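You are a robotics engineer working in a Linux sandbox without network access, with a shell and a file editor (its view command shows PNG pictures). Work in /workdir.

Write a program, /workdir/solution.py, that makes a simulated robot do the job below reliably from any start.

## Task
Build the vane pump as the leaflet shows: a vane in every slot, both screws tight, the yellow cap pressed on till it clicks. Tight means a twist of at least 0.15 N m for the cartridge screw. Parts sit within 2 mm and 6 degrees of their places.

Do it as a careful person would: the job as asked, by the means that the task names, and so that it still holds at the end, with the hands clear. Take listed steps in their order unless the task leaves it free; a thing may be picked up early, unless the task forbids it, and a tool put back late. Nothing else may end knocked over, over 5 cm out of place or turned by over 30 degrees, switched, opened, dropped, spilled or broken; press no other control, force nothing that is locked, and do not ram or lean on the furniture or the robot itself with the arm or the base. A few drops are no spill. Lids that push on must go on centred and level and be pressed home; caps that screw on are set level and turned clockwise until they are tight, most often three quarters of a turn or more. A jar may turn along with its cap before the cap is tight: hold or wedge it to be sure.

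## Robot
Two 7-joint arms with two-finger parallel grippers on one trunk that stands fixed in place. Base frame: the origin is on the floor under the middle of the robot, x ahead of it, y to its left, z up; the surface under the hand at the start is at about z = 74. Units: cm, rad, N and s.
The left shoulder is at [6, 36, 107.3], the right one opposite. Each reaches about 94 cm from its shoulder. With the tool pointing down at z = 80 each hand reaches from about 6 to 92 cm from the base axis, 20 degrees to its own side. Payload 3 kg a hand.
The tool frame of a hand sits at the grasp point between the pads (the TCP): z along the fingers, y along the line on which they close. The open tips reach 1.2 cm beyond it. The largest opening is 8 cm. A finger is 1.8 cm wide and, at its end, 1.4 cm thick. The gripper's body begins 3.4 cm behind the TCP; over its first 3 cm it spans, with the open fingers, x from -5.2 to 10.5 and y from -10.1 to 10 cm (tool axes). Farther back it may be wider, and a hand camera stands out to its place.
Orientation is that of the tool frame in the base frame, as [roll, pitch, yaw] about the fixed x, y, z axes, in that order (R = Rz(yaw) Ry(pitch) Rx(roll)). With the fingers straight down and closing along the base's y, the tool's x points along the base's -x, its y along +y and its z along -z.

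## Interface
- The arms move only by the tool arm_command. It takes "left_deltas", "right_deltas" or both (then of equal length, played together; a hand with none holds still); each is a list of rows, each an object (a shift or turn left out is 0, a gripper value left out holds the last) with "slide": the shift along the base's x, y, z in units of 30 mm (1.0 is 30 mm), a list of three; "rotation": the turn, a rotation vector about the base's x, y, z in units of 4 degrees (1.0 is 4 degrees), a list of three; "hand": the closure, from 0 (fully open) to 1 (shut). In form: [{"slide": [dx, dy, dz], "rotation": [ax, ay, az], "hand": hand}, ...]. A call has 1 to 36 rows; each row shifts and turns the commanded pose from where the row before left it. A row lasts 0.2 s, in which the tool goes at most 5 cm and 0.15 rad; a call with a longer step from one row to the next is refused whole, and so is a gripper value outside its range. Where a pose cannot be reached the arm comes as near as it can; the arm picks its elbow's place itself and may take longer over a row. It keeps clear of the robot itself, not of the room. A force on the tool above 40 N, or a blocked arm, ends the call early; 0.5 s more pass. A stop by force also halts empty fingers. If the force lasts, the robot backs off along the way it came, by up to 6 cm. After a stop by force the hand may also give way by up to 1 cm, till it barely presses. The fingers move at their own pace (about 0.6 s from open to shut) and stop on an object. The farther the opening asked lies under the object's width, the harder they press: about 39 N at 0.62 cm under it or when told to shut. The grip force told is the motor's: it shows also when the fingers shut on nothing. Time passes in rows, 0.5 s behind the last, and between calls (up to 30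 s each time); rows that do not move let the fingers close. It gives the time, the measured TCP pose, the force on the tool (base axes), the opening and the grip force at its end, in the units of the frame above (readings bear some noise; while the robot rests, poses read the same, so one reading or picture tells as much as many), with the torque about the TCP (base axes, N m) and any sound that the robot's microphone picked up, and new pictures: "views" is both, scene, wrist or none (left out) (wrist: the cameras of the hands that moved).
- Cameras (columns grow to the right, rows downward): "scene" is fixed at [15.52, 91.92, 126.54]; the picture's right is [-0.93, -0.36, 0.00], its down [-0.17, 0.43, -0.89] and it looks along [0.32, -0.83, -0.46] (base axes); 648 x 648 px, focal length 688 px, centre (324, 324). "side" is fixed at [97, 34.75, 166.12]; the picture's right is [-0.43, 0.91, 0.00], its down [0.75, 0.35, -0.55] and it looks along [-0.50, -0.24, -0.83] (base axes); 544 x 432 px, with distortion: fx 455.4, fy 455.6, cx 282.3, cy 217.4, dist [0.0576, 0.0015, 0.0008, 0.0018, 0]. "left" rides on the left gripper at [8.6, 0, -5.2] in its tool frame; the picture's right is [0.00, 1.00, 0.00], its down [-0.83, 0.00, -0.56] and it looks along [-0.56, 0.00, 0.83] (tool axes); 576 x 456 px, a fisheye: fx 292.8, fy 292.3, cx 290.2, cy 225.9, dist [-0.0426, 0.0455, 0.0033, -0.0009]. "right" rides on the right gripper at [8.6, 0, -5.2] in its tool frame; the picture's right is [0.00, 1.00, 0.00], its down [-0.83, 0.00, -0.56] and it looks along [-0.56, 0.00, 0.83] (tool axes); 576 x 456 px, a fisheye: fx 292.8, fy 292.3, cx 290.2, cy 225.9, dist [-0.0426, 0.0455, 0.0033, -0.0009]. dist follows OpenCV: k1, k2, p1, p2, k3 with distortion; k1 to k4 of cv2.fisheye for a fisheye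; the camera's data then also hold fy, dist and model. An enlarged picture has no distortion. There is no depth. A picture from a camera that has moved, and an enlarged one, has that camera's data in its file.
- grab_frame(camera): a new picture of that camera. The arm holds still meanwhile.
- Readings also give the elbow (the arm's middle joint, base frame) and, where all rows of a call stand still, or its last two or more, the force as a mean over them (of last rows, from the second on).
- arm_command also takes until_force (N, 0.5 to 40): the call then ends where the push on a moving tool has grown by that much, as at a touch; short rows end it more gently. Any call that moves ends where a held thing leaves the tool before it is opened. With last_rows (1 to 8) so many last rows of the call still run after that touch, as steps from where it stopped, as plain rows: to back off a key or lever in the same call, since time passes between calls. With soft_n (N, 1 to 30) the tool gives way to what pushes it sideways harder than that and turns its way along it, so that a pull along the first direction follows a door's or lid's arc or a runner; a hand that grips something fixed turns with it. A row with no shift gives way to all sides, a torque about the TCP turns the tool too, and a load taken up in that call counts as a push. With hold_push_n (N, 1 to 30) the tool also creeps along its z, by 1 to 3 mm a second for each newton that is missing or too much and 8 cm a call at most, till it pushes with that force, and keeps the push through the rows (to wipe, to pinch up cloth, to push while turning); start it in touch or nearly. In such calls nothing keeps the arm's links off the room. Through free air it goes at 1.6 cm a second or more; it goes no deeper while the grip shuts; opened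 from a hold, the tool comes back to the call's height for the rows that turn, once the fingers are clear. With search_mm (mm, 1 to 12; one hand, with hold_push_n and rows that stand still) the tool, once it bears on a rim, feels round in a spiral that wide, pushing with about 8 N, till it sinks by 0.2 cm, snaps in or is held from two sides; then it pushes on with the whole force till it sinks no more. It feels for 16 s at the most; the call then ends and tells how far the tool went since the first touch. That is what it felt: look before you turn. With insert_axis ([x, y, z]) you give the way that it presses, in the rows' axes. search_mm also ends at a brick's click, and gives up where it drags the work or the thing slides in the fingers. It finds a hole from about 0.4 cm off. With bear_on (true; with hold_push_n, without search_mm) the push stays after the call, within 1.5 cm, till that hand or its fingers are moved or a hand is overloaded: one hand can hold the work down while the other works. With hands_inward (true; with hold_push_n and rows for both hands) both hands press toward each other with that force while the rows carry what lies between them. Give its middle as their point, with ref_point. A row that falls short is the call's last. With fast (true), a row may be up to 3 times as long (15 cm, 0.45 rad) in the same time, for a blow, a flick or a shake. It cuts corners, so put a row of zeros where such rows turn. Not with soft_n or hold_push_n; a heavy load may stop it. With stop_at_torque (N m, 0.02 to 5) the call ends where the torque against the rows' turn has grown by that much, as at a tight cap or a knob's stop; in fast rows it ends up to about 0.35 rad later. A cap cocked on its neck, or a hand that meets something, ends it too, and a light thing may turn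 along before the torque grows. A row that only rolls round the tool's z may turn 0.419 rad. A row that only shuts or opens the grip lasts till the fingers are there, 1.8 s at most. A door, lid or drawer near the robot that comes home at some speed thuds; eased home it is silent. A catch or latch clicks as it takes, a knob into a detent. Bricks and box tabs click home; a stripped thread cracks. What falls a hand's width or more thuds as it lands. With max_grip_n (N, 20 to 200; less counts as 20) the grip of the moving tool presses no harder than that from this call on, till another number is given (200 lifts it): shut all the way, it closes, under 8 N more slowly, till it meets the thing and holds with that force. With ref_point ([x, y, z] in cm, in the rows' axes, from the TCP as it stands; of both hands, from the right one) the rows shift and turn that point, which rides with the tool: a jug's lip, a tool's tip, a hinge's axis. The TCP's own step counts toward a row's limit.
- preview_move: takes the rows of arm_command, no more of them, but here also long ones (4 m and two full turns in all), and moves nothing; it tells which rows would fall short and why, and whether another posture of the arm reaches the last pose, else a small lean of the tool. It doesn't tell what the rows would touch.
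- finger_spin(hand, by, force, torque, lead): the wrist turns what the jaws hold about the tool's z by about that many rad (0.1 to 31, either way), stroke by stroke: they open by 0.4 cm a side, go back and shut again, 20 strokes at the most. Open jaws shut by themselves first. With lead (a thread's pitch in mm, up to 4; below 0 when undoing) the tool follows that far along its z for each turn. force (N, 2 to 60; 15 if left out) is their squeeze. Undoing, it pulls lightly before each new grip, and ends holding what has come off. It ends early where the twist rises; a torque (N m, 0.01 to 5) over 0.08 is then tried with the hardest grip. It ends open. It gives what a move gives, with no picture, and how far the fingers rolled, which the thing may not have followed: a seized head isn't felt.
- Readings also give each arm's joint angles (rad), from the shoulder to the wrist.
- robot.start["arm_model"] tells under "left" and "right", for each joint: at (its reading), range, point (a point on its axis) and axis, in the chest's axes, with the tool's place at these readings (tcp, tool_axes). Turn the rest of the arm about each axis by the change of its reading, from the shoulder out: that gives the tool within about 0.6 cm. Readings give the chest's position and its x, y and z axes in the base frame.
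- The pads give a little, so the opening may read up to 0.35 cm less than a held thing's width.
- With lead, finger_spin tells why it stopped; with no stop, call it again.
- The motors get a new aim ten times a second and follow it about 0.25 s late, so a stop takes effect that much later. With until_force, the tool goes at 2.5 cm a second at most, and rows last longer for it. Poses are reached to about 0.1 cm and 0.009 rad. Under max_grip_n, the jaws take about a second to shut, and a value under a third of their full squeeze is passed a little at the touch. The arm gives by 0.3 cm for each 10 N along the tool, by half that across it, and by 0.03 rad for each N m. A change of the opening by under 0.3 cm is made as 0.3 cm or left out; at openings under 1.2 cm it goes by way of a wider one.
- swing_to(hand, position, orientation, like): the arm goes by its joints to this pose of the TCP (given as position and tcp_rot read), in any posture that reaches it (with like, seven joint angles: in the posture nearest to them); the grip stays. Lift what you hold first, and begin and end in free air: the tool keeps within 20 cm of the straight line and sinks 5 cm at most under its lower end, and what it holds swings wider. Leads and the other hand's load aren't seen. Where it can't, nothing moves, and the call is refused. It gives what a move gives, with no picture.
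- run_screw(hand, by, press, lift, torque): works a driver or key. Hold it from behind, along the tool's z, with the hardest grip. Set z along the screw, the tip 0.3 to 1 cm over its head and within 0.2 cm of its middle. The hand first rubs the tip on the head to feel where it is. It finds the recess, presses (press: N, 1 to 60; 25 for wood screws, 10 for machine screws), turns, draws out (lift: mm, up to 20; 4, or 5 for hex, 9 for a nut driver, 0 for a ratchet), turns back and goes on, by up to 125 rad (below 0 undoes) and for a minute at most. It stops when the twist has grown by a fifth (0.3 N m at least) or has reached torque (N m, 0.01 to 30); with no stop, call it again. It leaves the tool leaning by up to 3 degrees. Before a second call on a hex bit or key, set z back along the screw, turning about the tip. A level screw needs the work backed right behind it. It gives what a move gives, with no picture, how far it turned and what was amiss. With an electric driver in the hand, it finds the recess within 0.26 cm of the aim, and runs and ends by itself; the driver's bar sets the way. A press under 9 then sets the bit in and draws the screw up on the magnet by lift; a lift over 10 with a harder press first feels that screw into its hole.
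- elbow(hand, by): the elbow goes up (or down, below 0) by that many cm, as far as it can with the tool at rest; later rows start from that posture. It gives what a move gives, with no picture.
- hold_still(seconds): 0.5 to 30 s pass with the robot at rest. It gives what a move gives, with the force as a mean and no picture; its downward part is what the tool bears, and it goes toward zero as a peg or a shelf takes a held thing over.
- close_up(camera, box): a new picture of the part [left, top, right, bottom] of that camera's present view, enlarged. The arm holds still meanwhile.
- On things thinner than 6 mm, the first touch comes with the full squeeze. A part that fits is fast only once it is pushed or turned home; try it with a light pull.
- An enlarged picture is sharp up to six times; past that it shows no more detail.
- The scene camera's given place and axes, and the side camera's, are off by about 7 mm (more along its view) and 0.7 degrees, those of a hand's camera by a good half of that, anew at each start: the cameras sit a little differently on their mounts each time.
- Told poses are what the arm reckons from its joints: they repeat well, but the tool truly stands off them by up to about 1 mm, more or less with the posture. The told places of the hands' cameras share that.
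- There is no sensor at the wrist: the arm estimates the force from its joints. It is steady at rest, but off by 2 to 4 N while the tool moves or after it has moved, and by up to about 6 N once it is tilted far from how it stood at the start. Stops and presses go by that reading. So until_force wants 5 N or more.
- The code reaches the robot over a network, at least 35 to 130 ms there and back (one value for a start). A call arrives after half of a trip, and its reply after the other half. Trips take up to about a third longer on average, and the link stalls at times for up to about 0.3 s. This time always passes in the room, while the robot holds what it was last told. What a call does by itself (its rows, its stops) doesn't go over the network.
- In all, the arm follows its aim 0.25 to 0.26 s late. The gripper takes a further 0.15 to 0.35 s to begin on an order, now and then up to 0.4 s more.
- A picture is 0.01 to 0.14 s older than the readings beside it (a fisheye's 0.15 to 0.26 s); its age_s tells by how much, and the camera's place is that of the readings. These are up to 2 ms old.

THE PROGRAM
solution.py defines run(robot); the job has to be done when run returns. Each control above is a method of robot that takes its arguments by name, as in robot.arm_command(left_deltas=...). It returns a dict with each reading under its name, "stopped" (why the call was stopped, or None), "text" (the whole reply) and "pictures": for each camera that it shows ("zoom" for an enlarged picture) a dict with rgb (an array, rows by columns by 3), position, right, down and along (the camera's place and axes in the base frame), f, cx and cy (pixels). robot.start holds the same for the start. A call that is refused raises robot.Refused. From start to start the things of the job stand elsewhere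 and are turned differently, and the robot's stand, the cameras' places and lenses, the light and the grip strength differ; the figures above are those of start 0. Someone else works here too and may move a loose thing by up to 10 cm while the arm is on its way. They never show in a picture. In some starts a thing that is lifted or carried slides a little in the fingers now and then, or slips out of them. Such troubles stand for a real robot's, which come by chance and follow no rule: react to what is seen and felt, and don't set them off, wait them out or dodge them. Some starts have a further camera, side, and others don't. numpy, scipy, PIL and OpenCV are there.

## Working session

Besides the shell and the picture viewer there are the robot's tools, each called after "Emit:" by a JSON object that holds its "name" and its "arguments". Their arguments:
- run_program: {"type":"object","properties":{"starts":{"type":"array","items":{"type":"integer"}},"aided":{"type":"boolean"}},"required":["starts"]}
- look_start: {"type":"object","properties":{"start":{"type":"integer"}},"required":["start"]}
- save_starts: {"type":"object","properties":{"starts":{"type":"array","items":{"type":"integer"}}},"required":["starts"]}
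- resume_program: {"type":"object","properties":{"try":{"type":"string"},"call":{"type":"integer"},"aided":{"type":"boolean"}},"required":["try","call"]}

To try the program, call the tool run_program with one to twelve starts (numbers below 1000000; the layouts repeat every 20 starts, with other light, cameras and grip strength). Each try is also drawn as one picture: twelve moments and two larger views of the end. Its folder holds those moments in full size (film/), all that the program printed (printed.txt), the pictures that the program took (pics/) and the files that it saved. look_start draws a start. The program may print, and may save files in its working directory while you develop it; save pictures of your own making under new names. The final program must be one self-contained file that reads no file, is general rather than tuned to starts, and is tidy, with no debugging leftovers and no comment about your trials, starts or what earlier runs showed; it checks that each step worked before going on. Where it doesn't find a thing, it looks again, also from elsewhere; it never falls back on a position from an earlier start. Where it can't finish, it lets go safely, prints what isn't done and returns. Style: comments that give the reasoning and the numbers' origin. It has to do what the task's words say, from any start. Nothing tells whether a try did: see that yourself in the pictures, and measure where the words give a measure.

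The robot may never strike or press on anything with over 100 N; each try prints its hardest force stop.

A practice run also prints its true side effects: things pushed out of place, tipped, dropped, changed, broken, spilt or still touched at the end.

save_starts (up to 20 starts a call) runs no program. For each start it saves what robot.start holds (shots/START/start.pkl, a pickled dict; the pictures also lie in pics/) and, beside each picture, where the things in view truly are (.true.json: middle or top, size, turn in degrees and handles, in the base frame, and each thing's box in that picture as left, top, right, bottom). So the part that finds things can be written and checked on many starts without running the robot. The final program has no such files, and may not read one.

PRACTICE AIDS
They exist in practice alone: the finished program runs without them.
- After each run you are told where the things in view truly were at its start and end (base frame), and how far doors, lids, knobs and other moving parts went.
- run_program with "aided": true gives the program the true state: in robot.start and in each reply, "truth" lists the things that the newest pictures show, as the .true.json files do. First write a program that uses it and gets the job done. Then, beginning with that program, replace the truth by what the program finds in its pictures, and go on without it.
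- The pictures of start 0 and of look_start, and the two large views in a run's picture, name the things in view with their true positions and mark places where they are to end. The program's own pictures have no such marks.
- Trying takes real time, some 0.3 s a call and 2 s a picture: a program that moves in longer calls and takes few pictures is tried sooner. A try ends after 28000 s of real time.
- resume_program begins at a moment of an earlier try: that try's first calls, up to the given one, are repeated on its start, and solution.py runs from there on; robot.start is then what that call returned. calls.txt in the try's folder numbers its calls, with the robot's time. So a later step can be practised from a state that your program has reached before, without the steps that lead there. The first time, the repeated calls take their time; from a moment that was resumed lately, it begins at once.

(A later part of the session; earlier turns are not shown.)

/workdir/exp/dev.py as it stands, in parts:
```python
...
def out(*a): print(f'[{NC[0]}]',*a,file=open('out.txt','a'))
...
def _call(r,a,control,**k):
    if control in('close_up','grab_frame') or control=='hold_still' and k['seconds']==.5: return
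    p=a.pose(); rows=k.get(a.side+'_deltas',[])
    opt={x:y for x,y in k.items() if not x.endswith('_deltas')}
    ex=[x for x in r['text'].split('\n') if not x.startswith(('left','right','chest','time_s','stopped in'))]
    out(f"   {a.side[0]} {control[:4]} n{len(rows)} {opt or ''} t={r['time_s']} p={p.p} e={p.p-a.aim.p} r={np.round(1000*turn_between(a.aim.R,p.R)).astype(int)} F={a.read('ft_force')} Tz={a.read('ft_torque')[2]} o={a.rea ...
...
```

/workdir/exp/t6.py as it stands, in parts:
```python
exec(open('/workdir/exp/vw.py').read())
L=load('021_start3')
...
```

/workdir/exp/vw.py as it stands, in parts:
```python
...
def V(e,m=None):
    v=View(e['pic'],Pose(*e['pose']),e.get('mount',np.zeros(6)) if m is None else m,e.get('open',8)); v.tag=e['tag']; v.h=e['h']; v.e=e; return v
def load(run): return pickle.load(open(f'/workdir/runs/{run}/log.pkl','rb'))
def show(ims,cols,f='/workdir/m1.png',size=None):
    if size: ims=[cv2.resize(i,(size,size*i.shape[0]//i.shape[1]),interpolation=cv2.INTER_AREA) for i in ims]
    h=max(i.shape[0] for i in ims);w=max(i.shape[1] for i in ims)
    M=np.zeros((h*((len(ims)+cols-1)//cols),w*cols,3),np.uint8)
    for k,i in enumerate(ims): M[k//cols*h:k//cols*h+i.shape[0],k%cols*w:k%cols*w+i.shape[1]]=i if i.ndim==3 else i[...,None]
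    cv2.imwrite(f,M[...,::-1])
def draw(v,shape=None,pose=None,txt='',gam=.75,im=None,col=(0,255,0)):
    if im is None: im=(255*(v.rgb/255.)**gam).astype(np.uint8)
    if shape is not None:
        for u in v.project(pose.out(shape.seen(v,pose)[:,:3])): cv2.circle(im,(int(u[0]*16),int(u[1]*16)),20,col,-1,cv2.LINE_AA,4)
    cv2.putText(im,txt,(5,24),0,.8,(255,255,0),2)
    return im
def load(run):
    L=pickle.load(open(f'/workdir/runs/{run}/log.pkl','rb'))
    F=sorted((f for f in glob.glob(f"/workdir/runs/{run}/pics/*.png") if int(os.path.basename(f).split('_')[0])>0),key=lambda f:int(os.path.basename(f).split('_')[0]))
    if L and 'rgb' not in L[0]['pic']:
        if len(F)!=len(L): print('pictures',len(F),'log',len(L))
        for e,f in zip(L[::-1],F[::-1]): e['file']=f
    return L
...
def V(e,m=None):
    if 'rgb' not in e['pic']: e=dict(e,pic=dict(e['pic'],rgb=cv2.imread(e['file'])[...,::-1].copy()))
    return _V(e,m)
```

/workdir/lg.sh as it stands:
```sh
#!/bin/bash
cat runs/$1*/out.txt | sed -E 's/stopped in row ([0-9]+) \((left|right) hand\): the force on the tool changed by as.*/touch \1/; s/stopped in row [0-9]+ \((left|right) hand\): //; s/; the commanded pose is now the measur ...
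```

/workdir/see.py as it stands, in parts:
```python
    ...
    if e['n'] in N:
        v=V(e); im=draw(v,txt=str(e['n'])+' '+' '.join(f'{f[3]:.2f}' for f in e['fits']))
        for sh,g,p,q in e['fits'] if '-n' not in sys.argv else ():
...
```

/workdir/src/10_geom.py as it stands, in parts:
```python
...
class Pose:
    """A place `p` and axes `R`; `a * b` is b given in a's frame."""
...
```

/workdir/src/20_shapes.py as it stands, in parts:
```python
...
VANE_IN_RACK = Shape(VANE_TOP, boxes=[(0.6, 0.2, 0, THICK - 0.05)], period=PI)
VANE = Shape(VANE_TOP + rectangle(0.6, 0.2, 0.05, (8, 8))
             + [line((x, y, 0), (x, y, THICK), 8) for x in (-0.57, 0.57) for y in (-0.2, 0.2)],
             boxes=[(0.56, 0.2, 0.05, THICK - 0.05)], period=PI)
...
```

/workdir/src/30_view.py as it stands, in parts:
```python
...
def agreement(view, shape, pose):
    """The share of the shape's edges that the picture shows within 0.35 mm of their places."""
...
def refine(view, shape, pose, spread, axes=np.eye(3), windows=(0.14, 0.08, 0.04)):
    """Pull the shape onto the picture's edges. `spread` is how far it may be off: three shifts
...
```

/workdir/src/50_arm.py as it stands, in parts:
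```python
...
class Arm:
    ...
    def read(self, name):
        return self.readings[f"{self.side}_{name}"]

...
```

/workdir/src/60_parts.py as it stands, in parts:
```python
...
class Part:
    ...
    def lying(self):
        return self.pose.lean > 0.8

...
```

```bash
cd /workdir
L(){ echo "## $1"; ./lg.sh 023_start$1 $2 $3 ${4:-250} | sed -E 's/ r=\[[^]]*\]//; s/ Tz=[-0-9.]*//'; }; L 11 132 133 330; L 11 346 348 400; L 12 85 87 400; L 13 221 222 330; L 13 278 279 330; L 17 150 151 330; L 18 483 483 330; L 19 138 138 330; L 19 550 550 330; grep -h "40 N" runs/023_start19/out.txt | cut -c1-330
```

```text
## 11
[132] held#132 RING TRUE cam ring d=[ 0.02 0.03 -0.04] yaw -52.0 vs 128 tilt 0 vs 0 o=1.36
[133] r n4 t=190.4 p=[40.66 -8.81 80.29] e=[ 0.05 0. -0.01] F=[-0.1, -0.5, 0.8] o=0.0 g=29.8 STOP the held thing left the tool
[133] TROUBLE the ring didn't come up
 File "solution.py", line 1421, in run
 job.persist(*st) if hasattr(job,'persist') else st[0](*st[1:])
 ~~~~~~~~~~~^^^^^
 File "solution.py", line 1307, in persist
 return step(*arguments)
 File "solution.py", line 1226, in fit
 part = min((p for p in self.parts if p.name == name), key=lambda p: apart(p.pose.p, self.pump.p))
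ValueError: min() iterable argument is empty

## 11
[346] held#346 VANE TRUE vane d=[-0.03 -0.01 0.01] yaw -90.0 vs 90 tilt 0 vs 0 o=0.32
[347] r n4 t=473.8 p=[43.02 20.89 81.09] e=[ 0.01 -0.05 -0.01] F=[-0.4, -0.4, 0.0] o=0.32 g=38.3
[348] r n14 t=476.1 p=[52.93 8.24 85.44] e=[-8.95 11.39 -1.64] F=[-0.1, 1.1, 1.6] o=0.0 g=29.3 STOP the held thing left the tool
[348] TROUBLE the right arm didn't get where it was sent
 File "solution.py", line 1421, in run
 job.persist(*st) if hasattr(job,'persist') else st[0](*st[1:])
 ~~~~~~~~~~~^^^^^
 File "solution.py", line 1307, in persist
 return step(*arguments)
 File "solution.py", line 1226, in fit
 part = min((p for p in self.parts if p.name == name), key=lambda p: apart(p.pose.p, self.pump.p))
ValueError: min() iterable argument is empty

## 12
[85] held#85 PIN TRUE locating pin d=[-0. -0.04 -0.01] yaw -90.0 vs 84 tilt 1 vs 0 o=0.72
[86] r n4 t=137.7 p=[ 56.95 -18.39 82.05] e=[-0.02 -0.03 -0.05] F=[-0.4, 1.8, -0.2] o=0.72 g=24.9
[87] r n7 t=139.2 p=[59.35 -6.09 85.7 ] e=[-1.41 -7.62 -2.28] F=[0.0, -0.2, -0.1] o=0.0 g=19.6 STOP the held thing left the tool
[87] TROUBLE the right arm didn't get where it was sent
 File "solution.py", line 1421, in run
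 job.persist(*st) if hasattr(job,'persist') else st[0](*st[1:])
 ~~~~~~~~~~~^^^^^
 File "solution.py", line 1307, in persist
 return step(*arguments)
 File "solution.py", line 1226, in fit
 part = min((p for p in self.parts if p.name == name), key=lambda p: apart(p.pose.p, self.pump.p))
ValueError: min() iterable argument is empty

## 13
[221] l n19 t=329.2 p=[ 24.05 56.02 111. ] e=[0.05 0.02 0. ] F=[1.0, -0.3, 1.5] o=1.31 g=0.0
[222] r n21 t=337.0 p=[31.85 10.46 87.77] e=[ -1.35 -12.45 4.17] F=[0.3, 0.3, -0.1] o=1.54 g=0.1
[222] TROUBLE the right arm didn't get where it was sent
 File "solution.py", line 1421, in run
 job.persist(*st) if hasattr(job,'persist') else st[0](*st[1:])
 ~~~~~~~~~~~^^^^^
 File "solution.py", line 1315, in persist
 raise Trouble("gave up")
<run_path>.Trouble: gave up

## 13
[278] r n21 t=418.6 p=[ 24.16 -56.03 111.04] e=[ 0.16 -0.03 0.04] F=[-0.4, -0.5, -0.3] o=1.31 g=0.1
[279] l n18 t=422.6 p=[34.92 41.09 94.43] e=[-7.09 9.88 10.83] F=[1.3, -0.9, 1.6] o=1.6 g=0.0
[279] TROUBLE the left arm didn't get where it was sent
 File "solution.py", line 1421, in run
 job.persist(*st) if hasattr(job,'persist') else st[0](*st[1:])
 ~~~~~~~~~~~^^^^^
 File "solution.py", line 1315, in persist
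 raise Trouble("gave up")
<run_path>.Trouble: gave up

## 17
[150] l n19 t=246.5 p=[ 23.85 55.92 110.89] e=[-0.15 -0.08 -0.11] F=[-0.8, 0.5, -0.9] o=1.76 g=0.0
[151] r n17 t=248.6 p=[ 25.4 -38.62 102.88] e=[ -3.88 -43.24 19.93] F=[0.0, 0.9, 1.2] o=6.59 g=0.2
[151] TROUBLE the right arm didn't get where it was sent
 File "solution.py", line 1421, in run
 job.persist(*st) if hasattr(job,'persist') else st[0](*st[1:])
 ~~~~~~~~~~~^^^^^
 File "solution.py", line 1315, in persist
 raise Trouble("gave up")
<run_path>.Trouble: gave up

## 18
[483] r n4 t=677.2 p=[ 69.17 -26.85 79.56] e=[-0.06 0.01 -0.03] F=[-0.6, -0.2, 1.5] o=0.0 g=33.4 STOP the held thing left the tool
[483] TROUBLE the screw didn't come up
 File "solution.py", line 1421, in run
 job.persist(*st) if hasattr(job,'persist') else st[0](*st[1:])
 ~~~~~~~~~~~^^^^^
 File "solution.py", line 1315, in persist
 raise Trouble("gave up")
<run_path>.Trouble: gave up

## 19
[138] l n4 t=216.9 p=[50.15 -0.16 80.33] e=[-0.05 -0.01 0.03] F=[0.1, -0.2, 0.0] o=0.0 g=17.1 STOP the held thing left the tool
[138] TROUBLE the ring didn't come up
 File "solution.py", line 1421, in run
 job.persist(*st) if hasattr(job,'persist') else st[0](*st[1:])
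 ~~~~~~~~~~~^^^^^
 File "solution.py", line 1315, in persist
 raise Trouble("gave up")
<run_path>.Trouble: gave up

## 19
[550] r n13 t=745.5 p=[66.81 1.18 87.96] e=[-0.89 -1.71 -1.35] F=[0.5, -1.7, 0.5] o=0.0 g=17.0 STOP the held thing left the tool >>['stops so far: 1, the hardest at 40 N']
[550] TROUBLE the right arm didn't get where it was sent
 File "solution.py", line 1421, in run
 job.persist(*st) if hasattr(job,'persist') else st[0](*st[1:])
 ~~~~~~~~~~~^^^^^
 File "solution.py", line 1315, in persist
 raise Trouble("gave up")
<run_path>.Trouble: gave up

[536]    r arm_ n1  t=726.0 p=[61.33 -8.35 75.41] e=[ 0.   -0.02  0.05] r=[-1  3  3] F=[0.7, -0.8, 2.6] Tz=0.29 o=1.8 g=0.2 STOP stopped in row 1 (right hand): the force on the tool passed its limit at 40 N (the readings are from after the stop); the commanded pose is now the me >>['stops so far: 1, the hardest at 40 N']
[537]    r arm_ n4  t=727.5 p=[61.29 -8.35 81.44] e=[-0.04 -0.02  0.08] r=[-2  2  3] F=[0.2, -1.2, 0.5] Tz=-0.15 o=2.12 g=0.0 >>['stops so far: 1, the hardest at 40 N']
[538]    r arm_ n12  t=730.4 p=[64.85 -4.17 84.2 ] e=[ 0.   -0.02  0.18] r=[-9 -1 -1] F=[0.4, -0.7, 1.4] Tz=-0.1 o=2.12 g=0.0 >>['stops so far: 1, the hardest at 40 N']
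[541]    r arm_ n12  t=735.1 p=[61.53 -8.58 82.24] e=[ 0.01 -0.01  0.15] r=[1 2 0] F=[0.4, -0.6, 1.9] Tz=-0.09 o=2.4 g=0.2 >>['stops so far: 1, the hardest at 40 N']
[544]    r arm_ n1  t=737.0 p=[61.51 -8.45 79.27] e=[-0.03  0.09  0.18] r=[ 3  3 -2] F=[0.7, -1.4, 2.7] Tz=-0.04 o=2.4 g=0.1 >>['stops so far: 1, the hardest at 40 N']
[545]    r arm_ n7 {'until_force': 8} t=739.2 p=[61.54 -8.49 75.73] e=[-0.    0.05  0.14] r=[1 2 0] F=[0.3, -1.5, 0.6] Tz=0.05 o=2.4 g=0.1 >>['stops so far: 1, the hardest at 40 N']
[546]    r arm_ n1  t=740.3 p=[61.54 -8.49 75.72] e=[-0.    0.05  0.13] r=[1 2 0] F=[0.2, -1.6, 0.9] Tz=0.03 o=1.2 g=22.1 >>['stops so far: 1, the hardest at 40 N']
[549]    r arm_ n4  t=742.8 p=[61.53 -8.59 79.74] e=[-0.01 -0.05  0.15] r=[ 1  2 -1] F=[0.1, -2.0, 1.0] Tz=-0.19 o=1.2 g=22.3 >>['stops so far: 1, the hardest at 40 N']
[550]    r arm_ n13  t=745.5 p=[66.81  1.18 87.96] e=[-0.89 -1.71 -1.35] r=[ -39  106 -178] F=[0.5, -1.7, 0.5] Tz=-0.05 o=0.0 g=17.0 STOP stopped in row 11 (right hand): the held thing left the tool; the commanded pose is now the measured one >>['stops so far: 1, the hardest at 40 N']
[551]    l hold n0 {'seconds': 1} t=747.0 p=[ 23.91  55.98 111.  ] e=[-0.09 -0.02  0.  ] r=[ 3 -5 -2] F=[-0.7, 0.5, 1.5] Tz=-0.07 o=1.24 g=0.1 >>['stops so far: 1, the hardest at 40 N']
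[553]    r hold n0 {'seconds': 1} t=748.6 p=[66.78  1.17 87.94] e=[-0.03 -0.01 -0.02] r=[ 2  2 -2] F=[0.8, -1.7, 0.6] Tz=-0.05 o=0.0 g=17.0 >>['stops so far: 1, the hardest at 40 N']
[555]    l arm_ n1  t=749.5 p=[ 23.89  55.97 112.95] e=[-0.11 -0.03 -0.05] r=[ 3 -5 -1] F=[-1.2, 1.3, 1.2] Tz=-0.19 o=1.24 g=0.0 >>['stops so far: 1, the hardest at 40 N']
[556]    r arm_ n6  t=751.2 p=[ 66.79   1.14 113.01] e=[-0.02 -0.04  0.01] r=[ 3  2 -1] F=[-0.4, -0.2, 0.2] Tz=0.09 o=0.0 g=17.2 >>['stops so far: 1, the hardest at 40 N']
[557]    r arm_ n17  t=755.2 p=[ 23.94 -55.91 110.94] e=[-0.06  0.09 -0.06] r=[ 0  0 -1] F=[1.5, -0.1, 1.6] Tz=0.17 o=0.0 g=16.1 >>['stops so far: 1, the hardest at 40 N']
[558]    l arm_ n6  t=757.0 p=[ 47.95  43.97 113.03] e=[-0.05 -0.03  0.03] r=[-3  0  1] F=[-1.7, 1.0, 1.2] Tz=0.16 o=1.24 g=0.1 >>['stops so far: 1, the hardest at 40 N']
[561]    l arm_ n4  t=760.2 p=[ 63.85  44.11 112.99] e=[-0.15  0.11 -0.01] r=[-1 -2  1] F=[-2.1, 0.2, 0.1] Tz=-0.04 o=1.24 g=0.0 >>['stops so far: 1, the hardest at 40 N']
[564]    l arm_ n7  t=764.1 p=[ 63.91  14.1  112.97] e=[-0.09  0.1  -0.03] r=[-1 -2  1] F=[-1.7, 0.9, 0.1] Tz=-0.06 o=1.24 g=0.1 >>['stops so far: 1, the hardest at 40 N']
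[567]    l arm_ n4  t=766.6 p=[ 47.92  14.11 112.87] e=[-0.08  0.11 -0.13] r=[  3 -12   3] F=[-0.1, 1.5, 1.0] Tz=0.1 o=1.24 g=0.0 >>['stops so far: 1, the hardest at 40 N']
[570]    l arm_ n12  t=771.4 p=[ 23.97  55.95 110.94] e=[-0.03 -0.05 -0.06] r=[ 2 -2 -1] F=[-0.8, -0.2, 1.2] Tz=-0.21 o=1.24 g=0.0 >>['stops so far: 1, the hardest at 40 N']
[571]    r arm_ n6  t=773.2 p=[ 47.96 -43.85 113.05] e=[-0.04  0.15  0.05] r=[ 2  7 -1] F=[-0.3, -0.8, 1.8] Tz=-0.18 o=0.0 g=16.7 >>['stops so far: 1, the hardest at 40 N']
[574]    r arm_ n4  t=775.7 p=[ 63.93 -43.94 112.97] e=[-0.07  0.06 -0.03] r=[ 2 10 -2] F=[1.0, -0.4, 0.5] Tz=0.0 o=0.0 g=17.0 >>['stops so far: 1, the hardest at 40 N']
[577]    r arm_ n7  t=778.7 p=[ 63.92 -13.93 113.  ] e=[-0.08  0.07  0.  ] r=[-4  3 -5] F=[-0.4, -0.4, 0.8] Tz=0.19 o=0.0 g=16.3 >>['stops so far: 1, the hardest at 40 N']
[580]    r arm_ n4  t=781.2 p=[ 47.94 -13.98 112.97] e=[-0.06  0.02 -0.03] r=[-5 -6 -6] F=[0.4, -1.0, 0.9] Tz=0.02 o=0.0 g=16.7 >>['stops so far: 1, the hardest at 40 N']
[583]    r arm_ n11  t=792.6 p=[75.09 -4.07 86.29] e=[-0.09  0.08 -0.04] r=[-4  0  1] F=[0.9, -0.3, 0.5] Tz=0.11 o=0.0 g=16.9 >>['stops so far: 1, the hardest at 40 N']
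[586]    l hold n0 {'seconds': 1} t=809.7 p=[ 23.96  55.96 110.95] e=[-0.04 -0.04 -0.05] r=[ 2 -2 -1] F=[-0.5, 0.7, 0.8] Tz=0.03 o=1.24 g=0.1 >>['stops so far: 1, the hardest at 40 N']
[588]    r hold n0 {'seconds': 1} t=811.3 p=[75.08 -4.08 86.28] e=[-0.1   0.07 -0.05] r=[-4  0  1] F=[0.9, -0.3, 0.6] Tz=0.11 o=0.0 g=16.4 >>['stops so far: 1, the hardest at 40 N']
[590]    l arm_ n1  t=812.1 p=[ 23.92  55.94 113.  ] e=[-0.08 -0.06  0.  ] r=[ 2 -2 -1] F=[-1.5, 0.2, -0.9] Tz=-0.16 o=1.24 g=0.0 >>['stops so far: 1, the hardest at 40 N']
[591]    r arm_ n6  t=815.0 p=[ 75.05  -4.22 111.81] e=[-0.13 -0.07 -1.19] r=[ 1  2 -4] F=[-0.9, -1.0, 1.1] Tz=0.12 o=0.0 g=17.1 >>['stops so far: 1, the hardest at 40 N']
[592]    r arm_ n18  t=819.4 p=[ 23.99 -55.94 111.04] e=[-0.01  0.06  0.04] r=[-3  0  4] F=[-0.8, -0.6, 0.7] Tz=0.04 o=0.0 g=17.0 >>['stops so far: 1, the hardest at 40 N']
[593]    l arm_ n6  t=821.1 p=[ 47.96  43.89 112.95] e=[-0.04 -0.11 -0.05] r=[-1  0  4] F=[-1.0, 1.1, 0.8] Tz=-0.03 o=1.24 g=0.0 >>['stops so far: 1, the hardest at 40 N']
[596]    l arm_ n4  t=824.4 p=[ 63.9   44.06 112.96] e=[-0.1   0.06 -0.04] r=[-2 -8 -1] F=[-1.0, 0.4, 1.2] Tz=0.03 o=1.24 g=0.0 >>['stops so far: 1, the hardest at 40 N']
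[599]    l arm_ n7  t=827.5 p=[ 63.9   13.96 112.95] e=[-0.1  -0.04 -0.05] r=[ 2 -6 -1] F=[-0.6, 0.9, 1.5] Tz=-0.06 o=1.24 g=0.0 >>['stops so far: 1, the hardest at 40 N']
[602]    l arm_ n4  t=829.9 p=[ 47.83  14.02 112.99] e=[-0.17  0.02 -0.01] r=[  3 -10   1] F=[0.0, 0.9, 1.0] Tz=0.06 o=1.24 g=0.0 >>['stops so far: 1, the hardest at 40 N']
[605]    l arm_ n12  t=834.8 p=[ 23.95  56.   111.01] e=[-0.05  0.    0.01] r=[ 0 -6 -1] F=[-1.8, 1.0, 0.7] Tz=0.16 o=1.24 g=0.1 >>['stops so far: 1, the hardest at 40 N']
[606]    r arm_ n6  t=836.5 p=[ 48.02 -43.99 113.08] e=[0.02 0.01 0.08] r=[3 2 3] F=[0.0, -1.9, 0.9] Tz=-0.1 o=0.0 g=16.9 >>['stops so far: 1, the hardest at 40 N']
[609]    r arm_ n4  t=839.0 p=[ 64.07 -44.04 113.06] e=[ 0.07 -0.04  0.06] r=[4 7 1] F=[-0.5, 0.2, 1.3] Tz=-0.04 o=0.0 g=16.6 >>['stops so far: 1, the hardest at 40 N']
[612]    r arm_ n7  t=842.9 p=[ 64.02 -14.08 113.  ] e=[ 0.02 -0.08  0.  ] r=[-4  0  7] F=[0.3, -1.4, 2.1] Tz=-0.04 o=0.0 g=16.9 >>['stops so far: 1, the hardest at 40 N']
[615]    r arm_ n4  t=846.1 p=[ 48.02 -13.92 113.04] e=[0.02 0.08 0.04] r=[-4  0  5] F=[-0.2, -1.6, 1.2] Tz=0.02 o=0.0 g=17.5 >>['stops so far: 1, the hardest at 40 N']
```

```bash
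cd /workdir && cat > lg.sh <<'E'
#!/bin/bash
# lg.sh PREFIX from to width : numbered log lines
cat runs/$1*/out.txt | grep '^\[' | sed -E "s/stopped in row ([0-9]+) \((left|right) hand\): the force on the tool changed by as.*/touch \1/; s/stopped in row [0-9]+ \((left|right) hand\): //; s/; the commanded pose is now.*//; s/ >>\['stops so far[^]]*\]//; s/ +/ /g; s/arm_ //; s/.until_force.: /uf/; s/ Tz=[-0-9.]*//; s/ g=[0-9.]*//" | awk -v a=${2:-0} -v b=${3:-99999} '{n=substr($1,2)+0; if(n>=a&&n<=b)print}' | uniq | cut -c1-${4:-200} | head -${5:-45}
E
sed -i "s/'time_s','stopped in'/'time_s','stopped','stops so far'/" exp/dev.py
cat > exp/pick.py <<'E'
#!/usr/bin/env python3
"pick.py COLS SIZE run:n run:n ... [-g|-n]"
exec(open('/workdir/exp/vw.py').read())
import io,contextlib
a=[x for x in sys.argv[1:] if x not in('-g','-n')]; ims=[]
for x in a[2:]:
    r,n=x.split(':'); r=r if 'start' in r else r.replace('_','_start')
    with contextlib.redirect_stdout(io.StringIO()): L=load(r)
    e=[e for e in L if e['n']<=int(n)][-1]; v=V(e); im=draw(v,txt=f"{r.split('start')[1]}:{e['n']} "+' '.join(f'{f[3]:.2f}' for f in e['fits']))
    for sh,g,p,q in e['fits'] if '-n' not in sys.argv else ():
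        if sh in globals():
            if '-g' in sys.argv: draw(v,globals()[sh],Pose(*g),im=im,col=(255,0,0))
            draw(v,globals()[sh],Pose(*p),im=im)
    ims.append(im)
show(ims,int(a[0]),size=int(a[1]))
E
chmod +x exp/pick.py; exp/pick.py 4 380 023_14:106 023_14:141 023_15:661 023_16:426 023_18:541 023_18:594 023_20:31 023_20:152 023_21:37 023_21:109 023_15:296 023_15:699
```

```text
(no output)
```

View /workdir/m1.png

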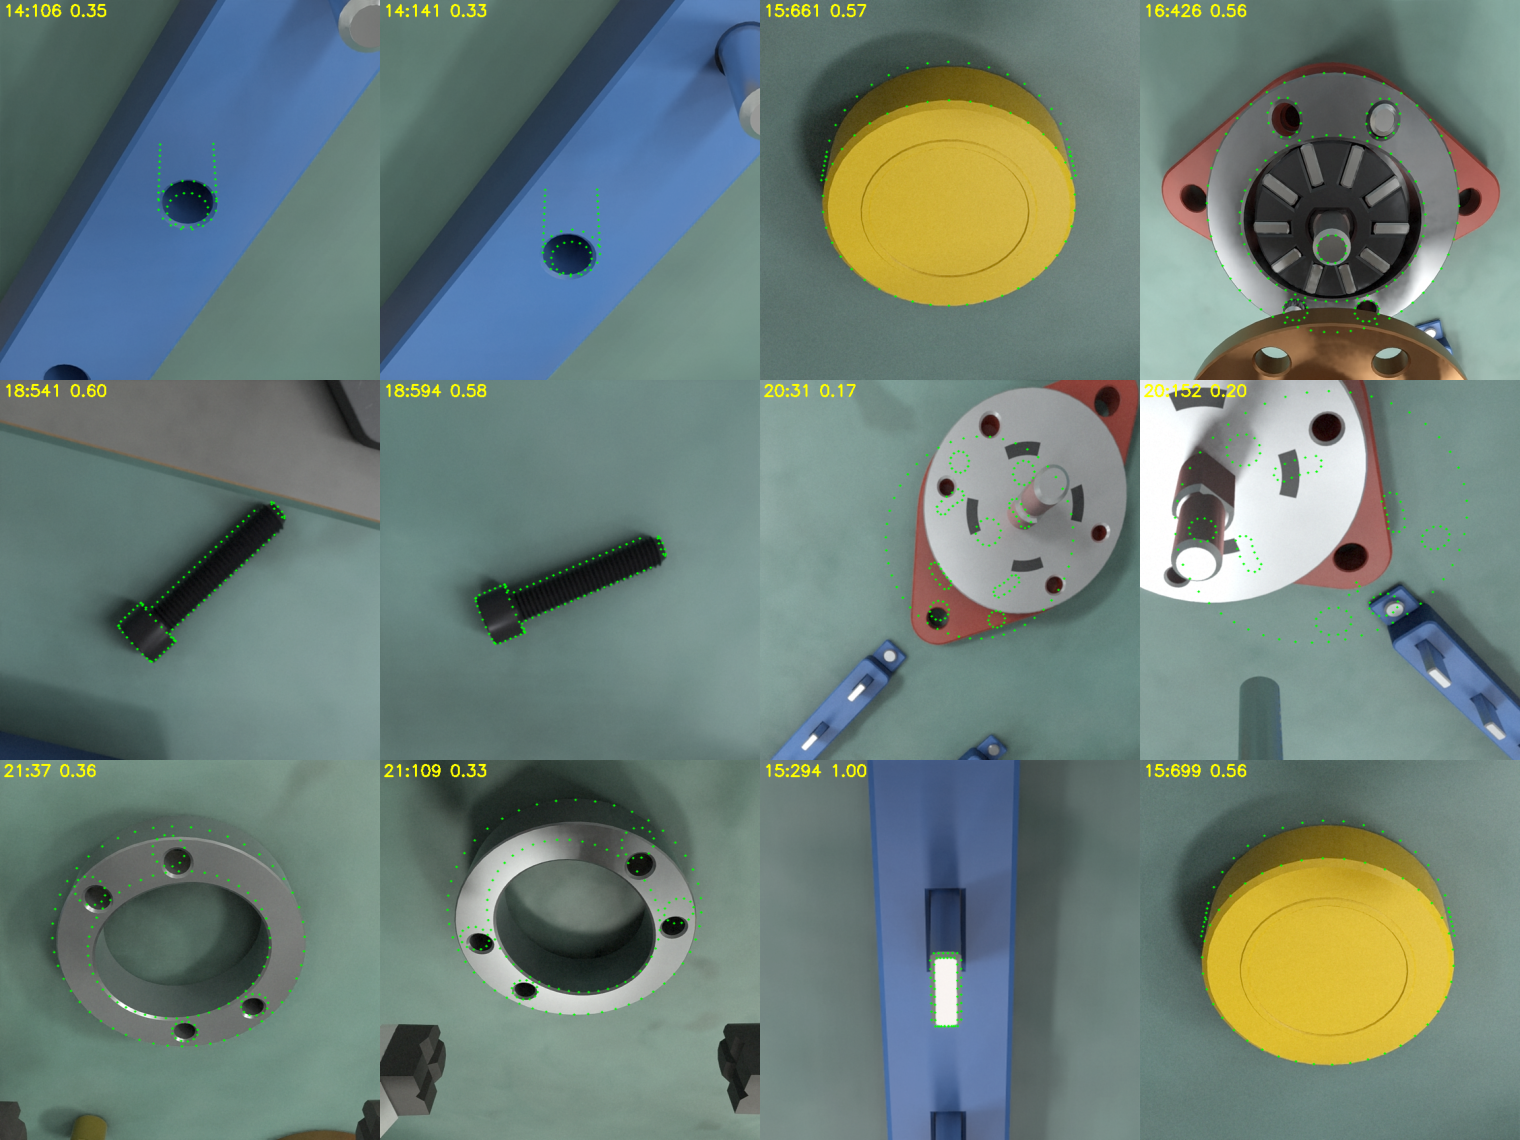

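```bash
cd /workdir && for s in 10 11 12 13 14 15 16 17 18 19 20 21; do echo -n "$s "; grep -E ' mount' runs/023_start$s/out.txt | sed -E 's/ +/ /g; s/ mount//; s/ 74\. \]/]/; s/ l0.0//; s/\. / /g' | tr '\n' '|' | cut -c1-230; echo; done; ./lg.sh 023_start15 0 80 120 100| grep locate;  ./lg.sh 023_start21 0 40 120 100| grep -E 'locate'; ./lg.sh 023_start20 0 125 120 200| grep -E 'locate|stock'; ./lg.sh 023_start14 0 85 120 200| grep -E 'PIN'
```

```text
10 [49] [-0.03 0.44 -0.04] [ 1 4 -1.] [49.51 -2.54] y177.4 0.026|[72] [-0.07 -0.08 0.2 ] [-5 5 -4.] [49.47 -2.38] y177.4 0.02|

11 [49] [ 0.04 -0.45 -0.64] [ 3 -3 -3.] [58.79 -2.65] y177.1 0.025|[71] [ 0.08 -0.15 0.69] [ 4 -8 -10.] [58.77 -2.6] y177.3 0.036|

12 [49] [-0.06 0.08 0.02] [ 4 -1 5.] [59.54 4.46] y-150.7 0.013|[72] [-0.24 -0.18 -0.27] [ 3 1 -6.] [59.63 4.49] y-150.6 0.015|

13 [49] [-0.38 0.07 0.62] [-5 -4 1.] [49.81 5.13] y81.3 0.016|[72] [-0.24 -0.34 0.57] [-7 -1 3.] [49.73 5.1] y81.2 0.029|

14 [49] [-0.1 -0.48 0.33] [-7 4 5.] [52.23 -2.08] y92.1 0.017|[72] [-0.27 -0.05 0.29] [-2 4 6.] [64.2 20.13] y-170.2 0.011|

15 [49] [ 0.4 -0.07 0 ] [-1 -2 6.] [ 33 -13.4] y-147.3 0.036|[72] [ 0.12 -0.2 -0.22] [-3 -4 -5.] [ 32.98 -13.35] y-147.3 0.021|

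16 [49] [-0.14 -0.04 0.27] [ 3 -5 -0.] [56.18 0.8] y159.1 0.007|[72] [-0.15 -0.18 -0.05] [-6 -1 -3.] [56.17 0.7] y159.3 0.024|

17 [49] [ 0.04 0.26 -0.26] [-0 -7 4.] [50.22 8.51] y171.8 0.009|[72] [-0.24 0.27 0.45] [-6 0 -1.] [50.19 8.5] y171.7 0.015|

18 [49] [-0.06 -0.18 0.43] [ 2 -7 -2.] [60.19 -2.89] y-165.2 0.013|[71] [-0.02 0.11 -0.11] [-2 -1 -4.] [60.25 -2.98] y-165.5 0.024|

19 [49] [-0.63 0.16 0.54] [-2 -1 1.] [46.81 1.5] y-27.1 0.014|[72] [-0.05 -0.15 0.05] [ 2 4 -5.] [67.23 4.72] y124.3 0.022|

20 [112] [-0.02 -0.1 0.76] [ 2 -6 7.] [47.14 15.34] y95.3 0.027|[135] [-0.21 -0.65 0.28] [ 2 1 -0.] [47.16 15.36] y95.6 0.02|

21 
[31] locate#31 BODY [ 33.2 -13.14 73.91] y-147.0 l0.1 d=[-1.13 0.14 -0.09] q=0.78
[34] locate#34 BODY [ 33.27 -13.1 73.94] y-146.9 l0.1 d=[ 0.07 0.04 -0.06] q=0.87
[37] locate#37 BODY [ 33.34 -13.6 73.99] y-147.0 l0.1 d=[ 0.13 -0.46 -0.01] q=0.89
[40] locate#40 BODY [ 33.23 -13.06 73.96] y-147.0 l0.1 d=[ 0.02 0.08 -0.04] q=0.97
[43] locate#43 BODY [ 32.67 -13.17 73.97] y-147.0 l0.1 d=[-0.53 -0.03 -0.03] q=0.92
[46] locate#46 BODY [ 32.66 -13.52 73.94] y-146.9 l0.0 d=[-0.54 -0.38 -0.06] q=0.82
[49] locate#49 BODY [ 32.74 -13.67 73.94] y-146.9 l0.2 d=[-0.46 -0.53 -0.06] q=0.89
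[54] locate#54 BODY [ 33.07 -13.28 73.77] y-147.6 l0.2 d=[ 0.07 0.12 -0.23] q=0.85
[57] locate#57 BODY [ 33.07 -13.31 73.78] y-147.5 l0.1 d=[ 0. -0.02 -0.22] q=0.80
[60] locate#60 BODY [ 33. -13.21 73.73] y-147.6 l0.2 d=[-0.07 0.08 -0.27] q=0.98
[63] locate#63 BODY [ 33.11 -13.34 73.74] y-147.5 l0.3 d=[ 0.05 -0.06 -0.26] q=0.87
[66] locate#66 BODY [ 32.99 -13.48 73.73] y-147.6 l0.3 d=[-0.08 -0.2 -0.27] q=0.89
[69] locate#69 BODY [ 32.87 -13.44 73.73] y-147.5 l0.1 d=[-0.2 -0.15 -0.27] q=0.81
[72] locate#72 BODY [ 32.86 -13.4 73.74] y-147.6 l0.3 d=[-0.21 -0.11 -0.26] q=0.86
[77] locate#77 PIN_IN_HOLE [ 31.86 -45.99 74.6 ] y89.9 l0.0 d=[-0.11 0.85 0. ] q=0.37
[77] locate#77 PIN_IN_HOLE [ 31.87 -42.04 74.6 ] y89.9 l0.0 d=[-0.11 0.4 0. ] q=0.46
[77] locate#77 PIN_IN_HOLE [ 31.94 -37.84 74.6 ] y89.9 l0.0 d=[-0.05 0.19 0. ] q=0.92
[77] locate#77 PIN_IN_HOLE [ 31.94 -33.46 74.6 ] y89.9 l0.0 d=[-0.05 0.18 0. ] q=0.73
[31] locate#31 RING [60.14 -4.21 73.1 ] y60.2 l0.8 d=[ 0.1 0.48 -0.9 ] q=0.79
[34] locate#34 RING [60.4 -4.11 73.31] y60.1 l0.4 d=[ 0.26 0.1 -0.69] q=0.89
[37] locate#37 RING [60.02 -4.73 73.47] y62.3 l3.2 d=[-0.12 -0.52 -0.53] q=0.36
[28] stock body(46.5,20.4)0.83 rack(36.9,-15.1)1.00 rack(38.0,36.7)0.99 rack(46.8,36.7)0.99 key(48.1,-24.0)0.98 plate(59
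[31] locate#31 BODY [47.36 17.64 74.01] y-143.9 l0.6 d=[ 0.86 -2.78 0.01] q=0.17
[63] stock body(46.6,20.4)0.83 rack(36.9,-15.1)1.00 rack(37.9,36.7)0.99 rack(46.8,36.8)0.99 key(48.1,-24.0)0.98 plate(59
[91] stock body(46.7,15.8)0.72 rack(36.9,-15.1)1.00 rack(38.0,36.8)0.99 rack(46.9,36.7)0.99 key(47.8,-24.1)0.97 plate(59
[94] locate#94 BODY [47.04 15.5 74.75] y95.7 l0.4 d=[ 0.34 -0.28 0.75] q=0.78
[97] locate#97 BODY [46.94 15.36 74.72] y95.6 l0.2 d=[-0.1 -0.13 0.72] q=0.96
[100] locate#100 BODY [47.15 15.54 74.74] y95.6 l0.3 d=[0.11 0.04 0.74] q=0.88
[103] locate#103 BODY [46.93 15.35 74.71] y95.7 l0.3 d=[-0.11 -0.14 0.71] q=0.96
[106] locate#106 BODY [47.1 15.15 74.71] y95.7 l0.3 d=[ 0.06 -0.35 0.71] q=0.87
[109] locate#109 BODY [47.36 15.19 74.69] y95.6 l0.3 d=[ 0.32 -0.3 0.69] q=0.80
[112] locate#112 BODY [47.36 15.28 74.71] y95.7 l0.4 d=[ 0.32 -0.21 0.71] q=0.85
[117] locate#117 BODY [47.37 16. 74.33] y95.6 l0.2 d=[0.23 0.66 0.33] q=0.91
[120] locate#120 BODY [47.29 16.04 74.26] y95.6 l0.2 d=[-0.08 0.03 0.26] q=0.81
[123] locate#123 BODY [46.48 15.54 74.27] y95.6 l0.2 d=[-0.89 -0.46 0.27] q=0.99
[76] locate#76 PIN_IN_HOLE [ 42. -21.04 74.6 ] y89.8 l0.0 d=[-0.02 0.83 0. ] q=0.31
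[76] locate#76 PIN_IN_HOLE [ 42. -17.16 74.6 ] y89.8 l0.0 d=[-0.03 0.31 0. ] q=0.60
[76] locate#76 PIN_IN_HOLE [ 42.04 -12.79 74.6 ] y89.8 l0.0 d=[-0.01 0.28 0. ] q=0.59
[76] locate#76 PIN_IN_HOLE [42.02 -8.37 74.6 ] y89.8 l0.0 d=[-0.04 0.29 0. ] q=0.73
[80] locate#80 PIN_IN_HOLE [42.01 -8.59 74.6 ] y92.7 l0.0 d=[-0.01 -0.21 0. ] q=0.94
```

```bash
cd /workdir && ./lg.sh 023_start15 290 311 150; ./lg.sh 023_start19 465 486 150
```

```text
[291] === step 10 fit vane sim 407.7 real 650
[291] plan vane right pick yaw 1.57 tilt 0.00 put yaw 0.58 tilt 0.00
[292] r n14 t=411.1 p=[41.94 10.85 83.56] e=[-0.01 0.02 -0.04] r=[ 3 4 -4] F=[1.1, -1.3, 0.3] o=1.61
[294] locate#294 VANE_IN_RACK [42.09 10.72 74.5 ] y89.9 l0.0 d=[ 0.15 -0.12 0. ] q=1.00
[295] r n1 t=413.0 p=[42.06 10.73 80.62] e=[-0.03 0.01 0.02] r=[ 3 4 -3] F=[-0.7, 0.0, 2.0] o=1.61
[296] r n7 {uf8} t=415.0 p=[42.1 10.78 77.08] e=[ 0.01 0.06 -0.02] r=[ 3 4 -3] F=[-1.6, 0.1, 1.1] o=1.61
[297] r n1 t=415.8 p=[42.1 10.76 77.07] e=[ 0.01 0.04 -0.03] r=[ 3 4 -3] F=[-1.4, 0.3, 1.0] o=1.61
[298] r n1 t=416.8 p=[42.06 10.68 77.09] e=[-0.03 -0.04 -0.01] r=[ 0 -4 -3] F=[-0.6, 0.0, 0.6] o=0.3
[300] held#300 VANE TRUE vane d=[-0.37 0.06 0.02] yaw -90.0 vs 90 tilt 0 vs 0 o=0.3 SLID
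[301] r n4 t=419.2 p=[42.06 10.67 81.06] e=[-0.03 -0.05 -0.04] r=[ 0 -4 -3] F=[-0.2, -0.4, 0.0] o=0.3
[302] r n10 t=421.8 p=[ 35.51 -11.8 87.06] e=[-0.03 -0.02 -0.01] r=[-4 -5 0] F=[-0.9, 2.2, 0.3] o=0.3
[304] locate#304 PUMP_WITH_ROTOR [ 32.94 -13.49 73.96] y-146.3 l0.3 d=[ 0.03 0.02 -0.04] q=0.87
[305] held#305 VANE TRUE vane d=[-0.27 0.19 0.09] yaw -147.0 vs 33 tilt 0 vs 0 o=0.3 SLID
[306] r n3 t=424.2 p=[ 34.73 -12.33 87.07] e=[0.02 0. 0. ] r=[ 2 -3 -3] F=[1.1, 0.8, 0.2] o=0.3
[307] r n9 {uf8} t=426.6 p=[ 34.72 -12.3 82.76] e=[ 0.01 0.03 -0.01] r=[ 2 -3 -3] F=[0.9, 0.5, 1.0] o=0.3
[308] r n7 {uf8} t=428.5 p=[ 34.73 -12.32 81.12] e=[0.02 0.01 0.05] r=[ 2 -3 -3] F=[-0.9, 0.6, 1.6] o=0.3
[309] r n1 t=429.5 p=[ 34.73 -12.32 81.12] e=[0.02 0.01 0.05] r=[ 2 -3 -3] F=[-0.7, 0.4, 1.6] o=1.31
[310] r n4 t=430.8 p=[ 34.66 -12.35 87.14] e=[-0.05 -0.02 0.07] r=[ 2 -3 -3] F=[0.1, -0.5, 0.1] o=1.31
[465] r n1 t=622.4 p=[ 69.29 -26.42 76.15] e=[ 0. -0.07 0. ] r=[ 0 6 -3] F=[1.0, 0.1, 1.5] o=4.18
[467] held#467 PLATE TRUE pressure plate d=[-0.09 -0.1 0.03] yaw -24.0 vs 156 tilt 0 vs 0 o=4.18
[468] r n4 t=624.8 p=[ 69.29 -26.39 80.13] e=[ 0. -0.04 -0.02] r=[ 1 7 -2] F=[0.3, -1.9, -3.5] o=4.18
[469] r n11 t=627.8 p=[71.41 7.52 86.6 ] e=[ 0.02 -0. -0.02] r=[3 6 1] F=[1.3, -1.5, -3.4] o=4.16
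[471] locate#471 PUMP_WITH_RING [67.2 4.8 74.05] y124.7 l0.6 d=[-0.02 0.09 0.05] q=0.72
[472] held#472 PLATE TRUE pressure plate d=[-0.1 -0.1 0.34] yaw -56.0 vs 124 tilt 0 vs 0 o=4.16 SLID
[473] r n4 t=630.4 p=[67.2 4.69 86.59] e=[ 0. -0.07 -0.03] r=[1 3 3] F=[0.6, 0.1, -2.7] o=4.16
[474] r n8 {uf8} t=632.5 p=[67.16 4.74 82.79] e=[-0.04 -0.02 -0.03] r=[1 3 3] F=[0.1, -1.2, -3.2] o=4.16
[475] r n1 t=633.3 p=[67.18 4.72 82.83] e=[-0.02 -0.04 0.01] r=[1 3 3] F=[0.1, -1.2, -3.3] o=4.16
[476] r n1 t=634.0 p=[67.2 4.69 82.81] e=[ 0. -0.07 -0.01] r=[ 7 -4 -6] F=[0.0, -1.1, -2.9] o=4.16
[477] r n1 t=634.8 p=[67.24 4.77 82.81] e=[ 0.04 0.01 -0.01] r=[-7 0 2] F=[-0.3, -0.6, -2.7] o=4.16
[478] r n5 {uf8} t=636.5 p=[67.22 4.78 82.33] e=[0.02 0.02 0.56] r=[-5 1 2] F=[0.6, -2.1, -1.4] o=4.16 STOP touch 5
[479] r n3 {'hold_push_n': 10, 'search_mm': 3, 'insert_axis': [0, 0, -1]} t=642.2 p=[66.99 4.48 82.22] e=[-0.23 -0.3 -0.11] r=[ 6 -7 -8] F=[2.8, 2.0, 
[480] r n4 t=643.6 p=[66.98 4.42 86.2 ] e=[-0.01 -0.06 -0.02] r=[-1 -1 0] F=[0.7, -0.9, -4.3] o=4.16
[481] r n4 t=645.0 p=[71.31 7.6 86.59] e=[-0.01 0.01 -0.03] r=[ 0 -3 -1] F=[0.7, 0.0, -3.4] o=4.16
[483] locate#483 PUMP_WITH_RING [67.1 4.62 74.05] y124.1 l0.2 d=[-0.07 -0.13 0.05] q=0.63
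[484] held#484 PLATE TRUE pressure plate d=[-0.06 -0.09 0.28] yaw -55.0 vs 125 tilt 2 vs 0 o=4.16 SLID
[485] r n4 t=647.6 p=[67.14 4.57 86.59] e=[ 0.02 -0.04 -0.03] r=[ 0 -1 2] F=[0.5, -1.0, -2.7] o=4.16
[486] r n8 {uf8} t=649.8 p=[67.09 4.6 82.83] e=[-0.03 -0.01 0.01] r=[ 0 -1 2] F=[0.8, -0.8, -2.8] o=4.16
```

```bash
cd /workdir && cat > exp/t8.py <<'E'
exec(open('/workdir/exp/vw.py').read())
import json,io,contextlib
for s in range(10,20):
    d={}
    for f in glob.glob(f'/workdir/shots/{s%20}/pics/*.true.json'):
        for t in json.load(open(f))['things']: d[(t['name'],tuple(t['centre']))]=t
    C=np.array([k[1] for k in d])
    with contextlib.redirect_stdout(io.StringIO()): L=load(f'023_start{s}')
    o={}
    for e in L:
        for sh,g,p,q in e['fits']:
            if sh in('VANE_IN_RACK','PIN_IN_HOLE','RING','ROTOR','PLATE') and q>.6 and e['pose'][0][2]<86 and e['pose'][1][2,2]<-.99:
                c=C[np.argmin(np.linalg.norm(C[:,:2]-p[0][:2],axis=1))]; er=np.append(p[0][:2]-c[:2],0)
                if np.linalg.norm(er)<.6:
                    R=e['pose'][1]; t=er@R; o.setdefault(e['h'][0],[]).append(f"{sh[0].lower() if sh!='ROTOR' else 'o'}{np.degrees(np.arctan2(-R[0,1],R[1,1])):.0f}:{100*t[0]:.0f},{100*t[1]:.0f}")
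    for h in o: print(s,h,' '.join(o[h]))
E
python3 exp/t8.py
```

```text
10 l p-60:-8,6 p-60:-9,6 r-69:4,2
11 r p20:0,-1 p20:0,0 r38:-3,-1 r38:3,6 v90:5,-2 v90:6,-1
11 l o-64:-0,-0 v-90:7,-7 v-90:6,-3 v-90:2,-3 v-90:5,-2 v-89:6,-9 v-89:1,-7 v-90:0,-5 v-90:0,-8
12 r p20:1,4 p20:5,4
13 l p-60:10,2 p-60:9,2 r3:1,-2 o58:1,8 v-90:10,-1 v-90:7,-3
13 r v90:-2,-3
14 r r-49:-2,34 r37:4,52 r123:-2,26 r-151:13,49
14 l p-60:-17,-9
15 l p-60:0,-2 p-80:5,-6 o-8:1,-5 v-90:1,-4 v-90:0,-4 v-89:-0,-2 v-90:0,-3 v-90:1,-5 v-90:0,-5
15 r r-2:-1,-5 v90:22,-12 v90:28,-9 v90:28,-12 v90:27,-14 p-81:-5,-10
16 r p20:1,5 p20:-1,2 r-48:5,1 p-14:-2,5
16 l o-4:-1,-3 v-90:1,-5 v-89:1,-4 v-90:-1,-4 v-90:-2,-2 v-90:-2,-3 v-90:1,-1 v-90:-1,-3 v-90:-3,-3 v-90:-1,-4 v-90:-0,-1
17 l p-60:2,-1 p-60:0,-4 r-96:-4,3
18 r p20:-0,5 p1:2,5 r-27:-0,6 v90:-6,8 v89:-5,4 v90:-5,5 p-57:4,-1
18 l o2:1,-5 v-90:-4,1 v-90:-3,-1 v-90:-2,2 v-90:1,2 v-90:1,1 v-90:2,0 v-90:1,2
19 r r128:58,-11 p20:12,-1 p66:-0,12
19 l p-60:3,1 r-117:2,-8 r-117:10,22 o5:-3,1 v-90:5,-3 v-90:2,-2 v-90:3,1 v-90:3,-6 v-90:4,-2 v-90:4,-3 v-90:-1,-3 v-90:3,-4 v-90:1,-1 v-90:3,-2
```

```bash
cd /workdir && cat > exp/t9.py <<'E'
exec(open('/workdir/exp/vw.py').read())
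L=load('023_start15')
for e in L:
    if e['h']=='right' and e['fits'] and e['fits'][0][0].startswith('PUMP') and 250<e['n']<450: print(e['n'],e['fits'][0][0][10:],e['fits'][0][2][0],round(np.degrees(np.arctan2(-e['pose'][1][0,1],e['pose'][1][1,1]))))
ims=[]
for n in(294,300,305):
    e=[e for e in L if e['n']==n][0]; v=V(e); g=Pose(*e['fits'][0][2])
    S=VANE_IN_RACK if n==294 else VANE
    p=refine(v,S,g,[.3,.3,0,0,0,.05],windows=(.3,.2,.1,.05)); print(n,g.p,p.p,agreement(v,S,p))
    ims.append(draw(v,S,g))
show(ims,3,size=420)
print(e['pic'],e['mount'])
E
python3 exp/t9.py | cut -c1-400
```

```text
280 ROTOR [ 32.942 -13.509  73.974] -2
304 ROTOR [ 32.943 -13.488  73.962] 33
324 ROTOR [ 32.952 -13.479  73.979] 70
373 ROTOR [ 32.847 -13.456  74.125] -38
425 RING [ 32.986 -13.443  73.946] 44
294 [42.091 10.719 74.5  ] [42.091 10.718 74.5  ] 1.0
300 [42.069 10.631 74.52 ] [42.084 10.613 74.52 ] 0.7013357281684875
305 [ 35.478 -11.812  84.49 ] [ 35.469 -11.832  84.49 ] 0.8278014063835144
{'position': array([ 28.43, -16.63,  92.3 ]), 'right': array([-0.55 ,  0.835, -0.003]), 'down': array([0.689, 0.456, 0.564]), 'along': array([ 0.472,  0.308, -0.826]), 'f': 1129.9, 'cx': 284.0, 'cy': -128.9, 'age_s': 0.19} [ 0.402 -0.073  0.004 -0.001 -0.002  0.006]
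```

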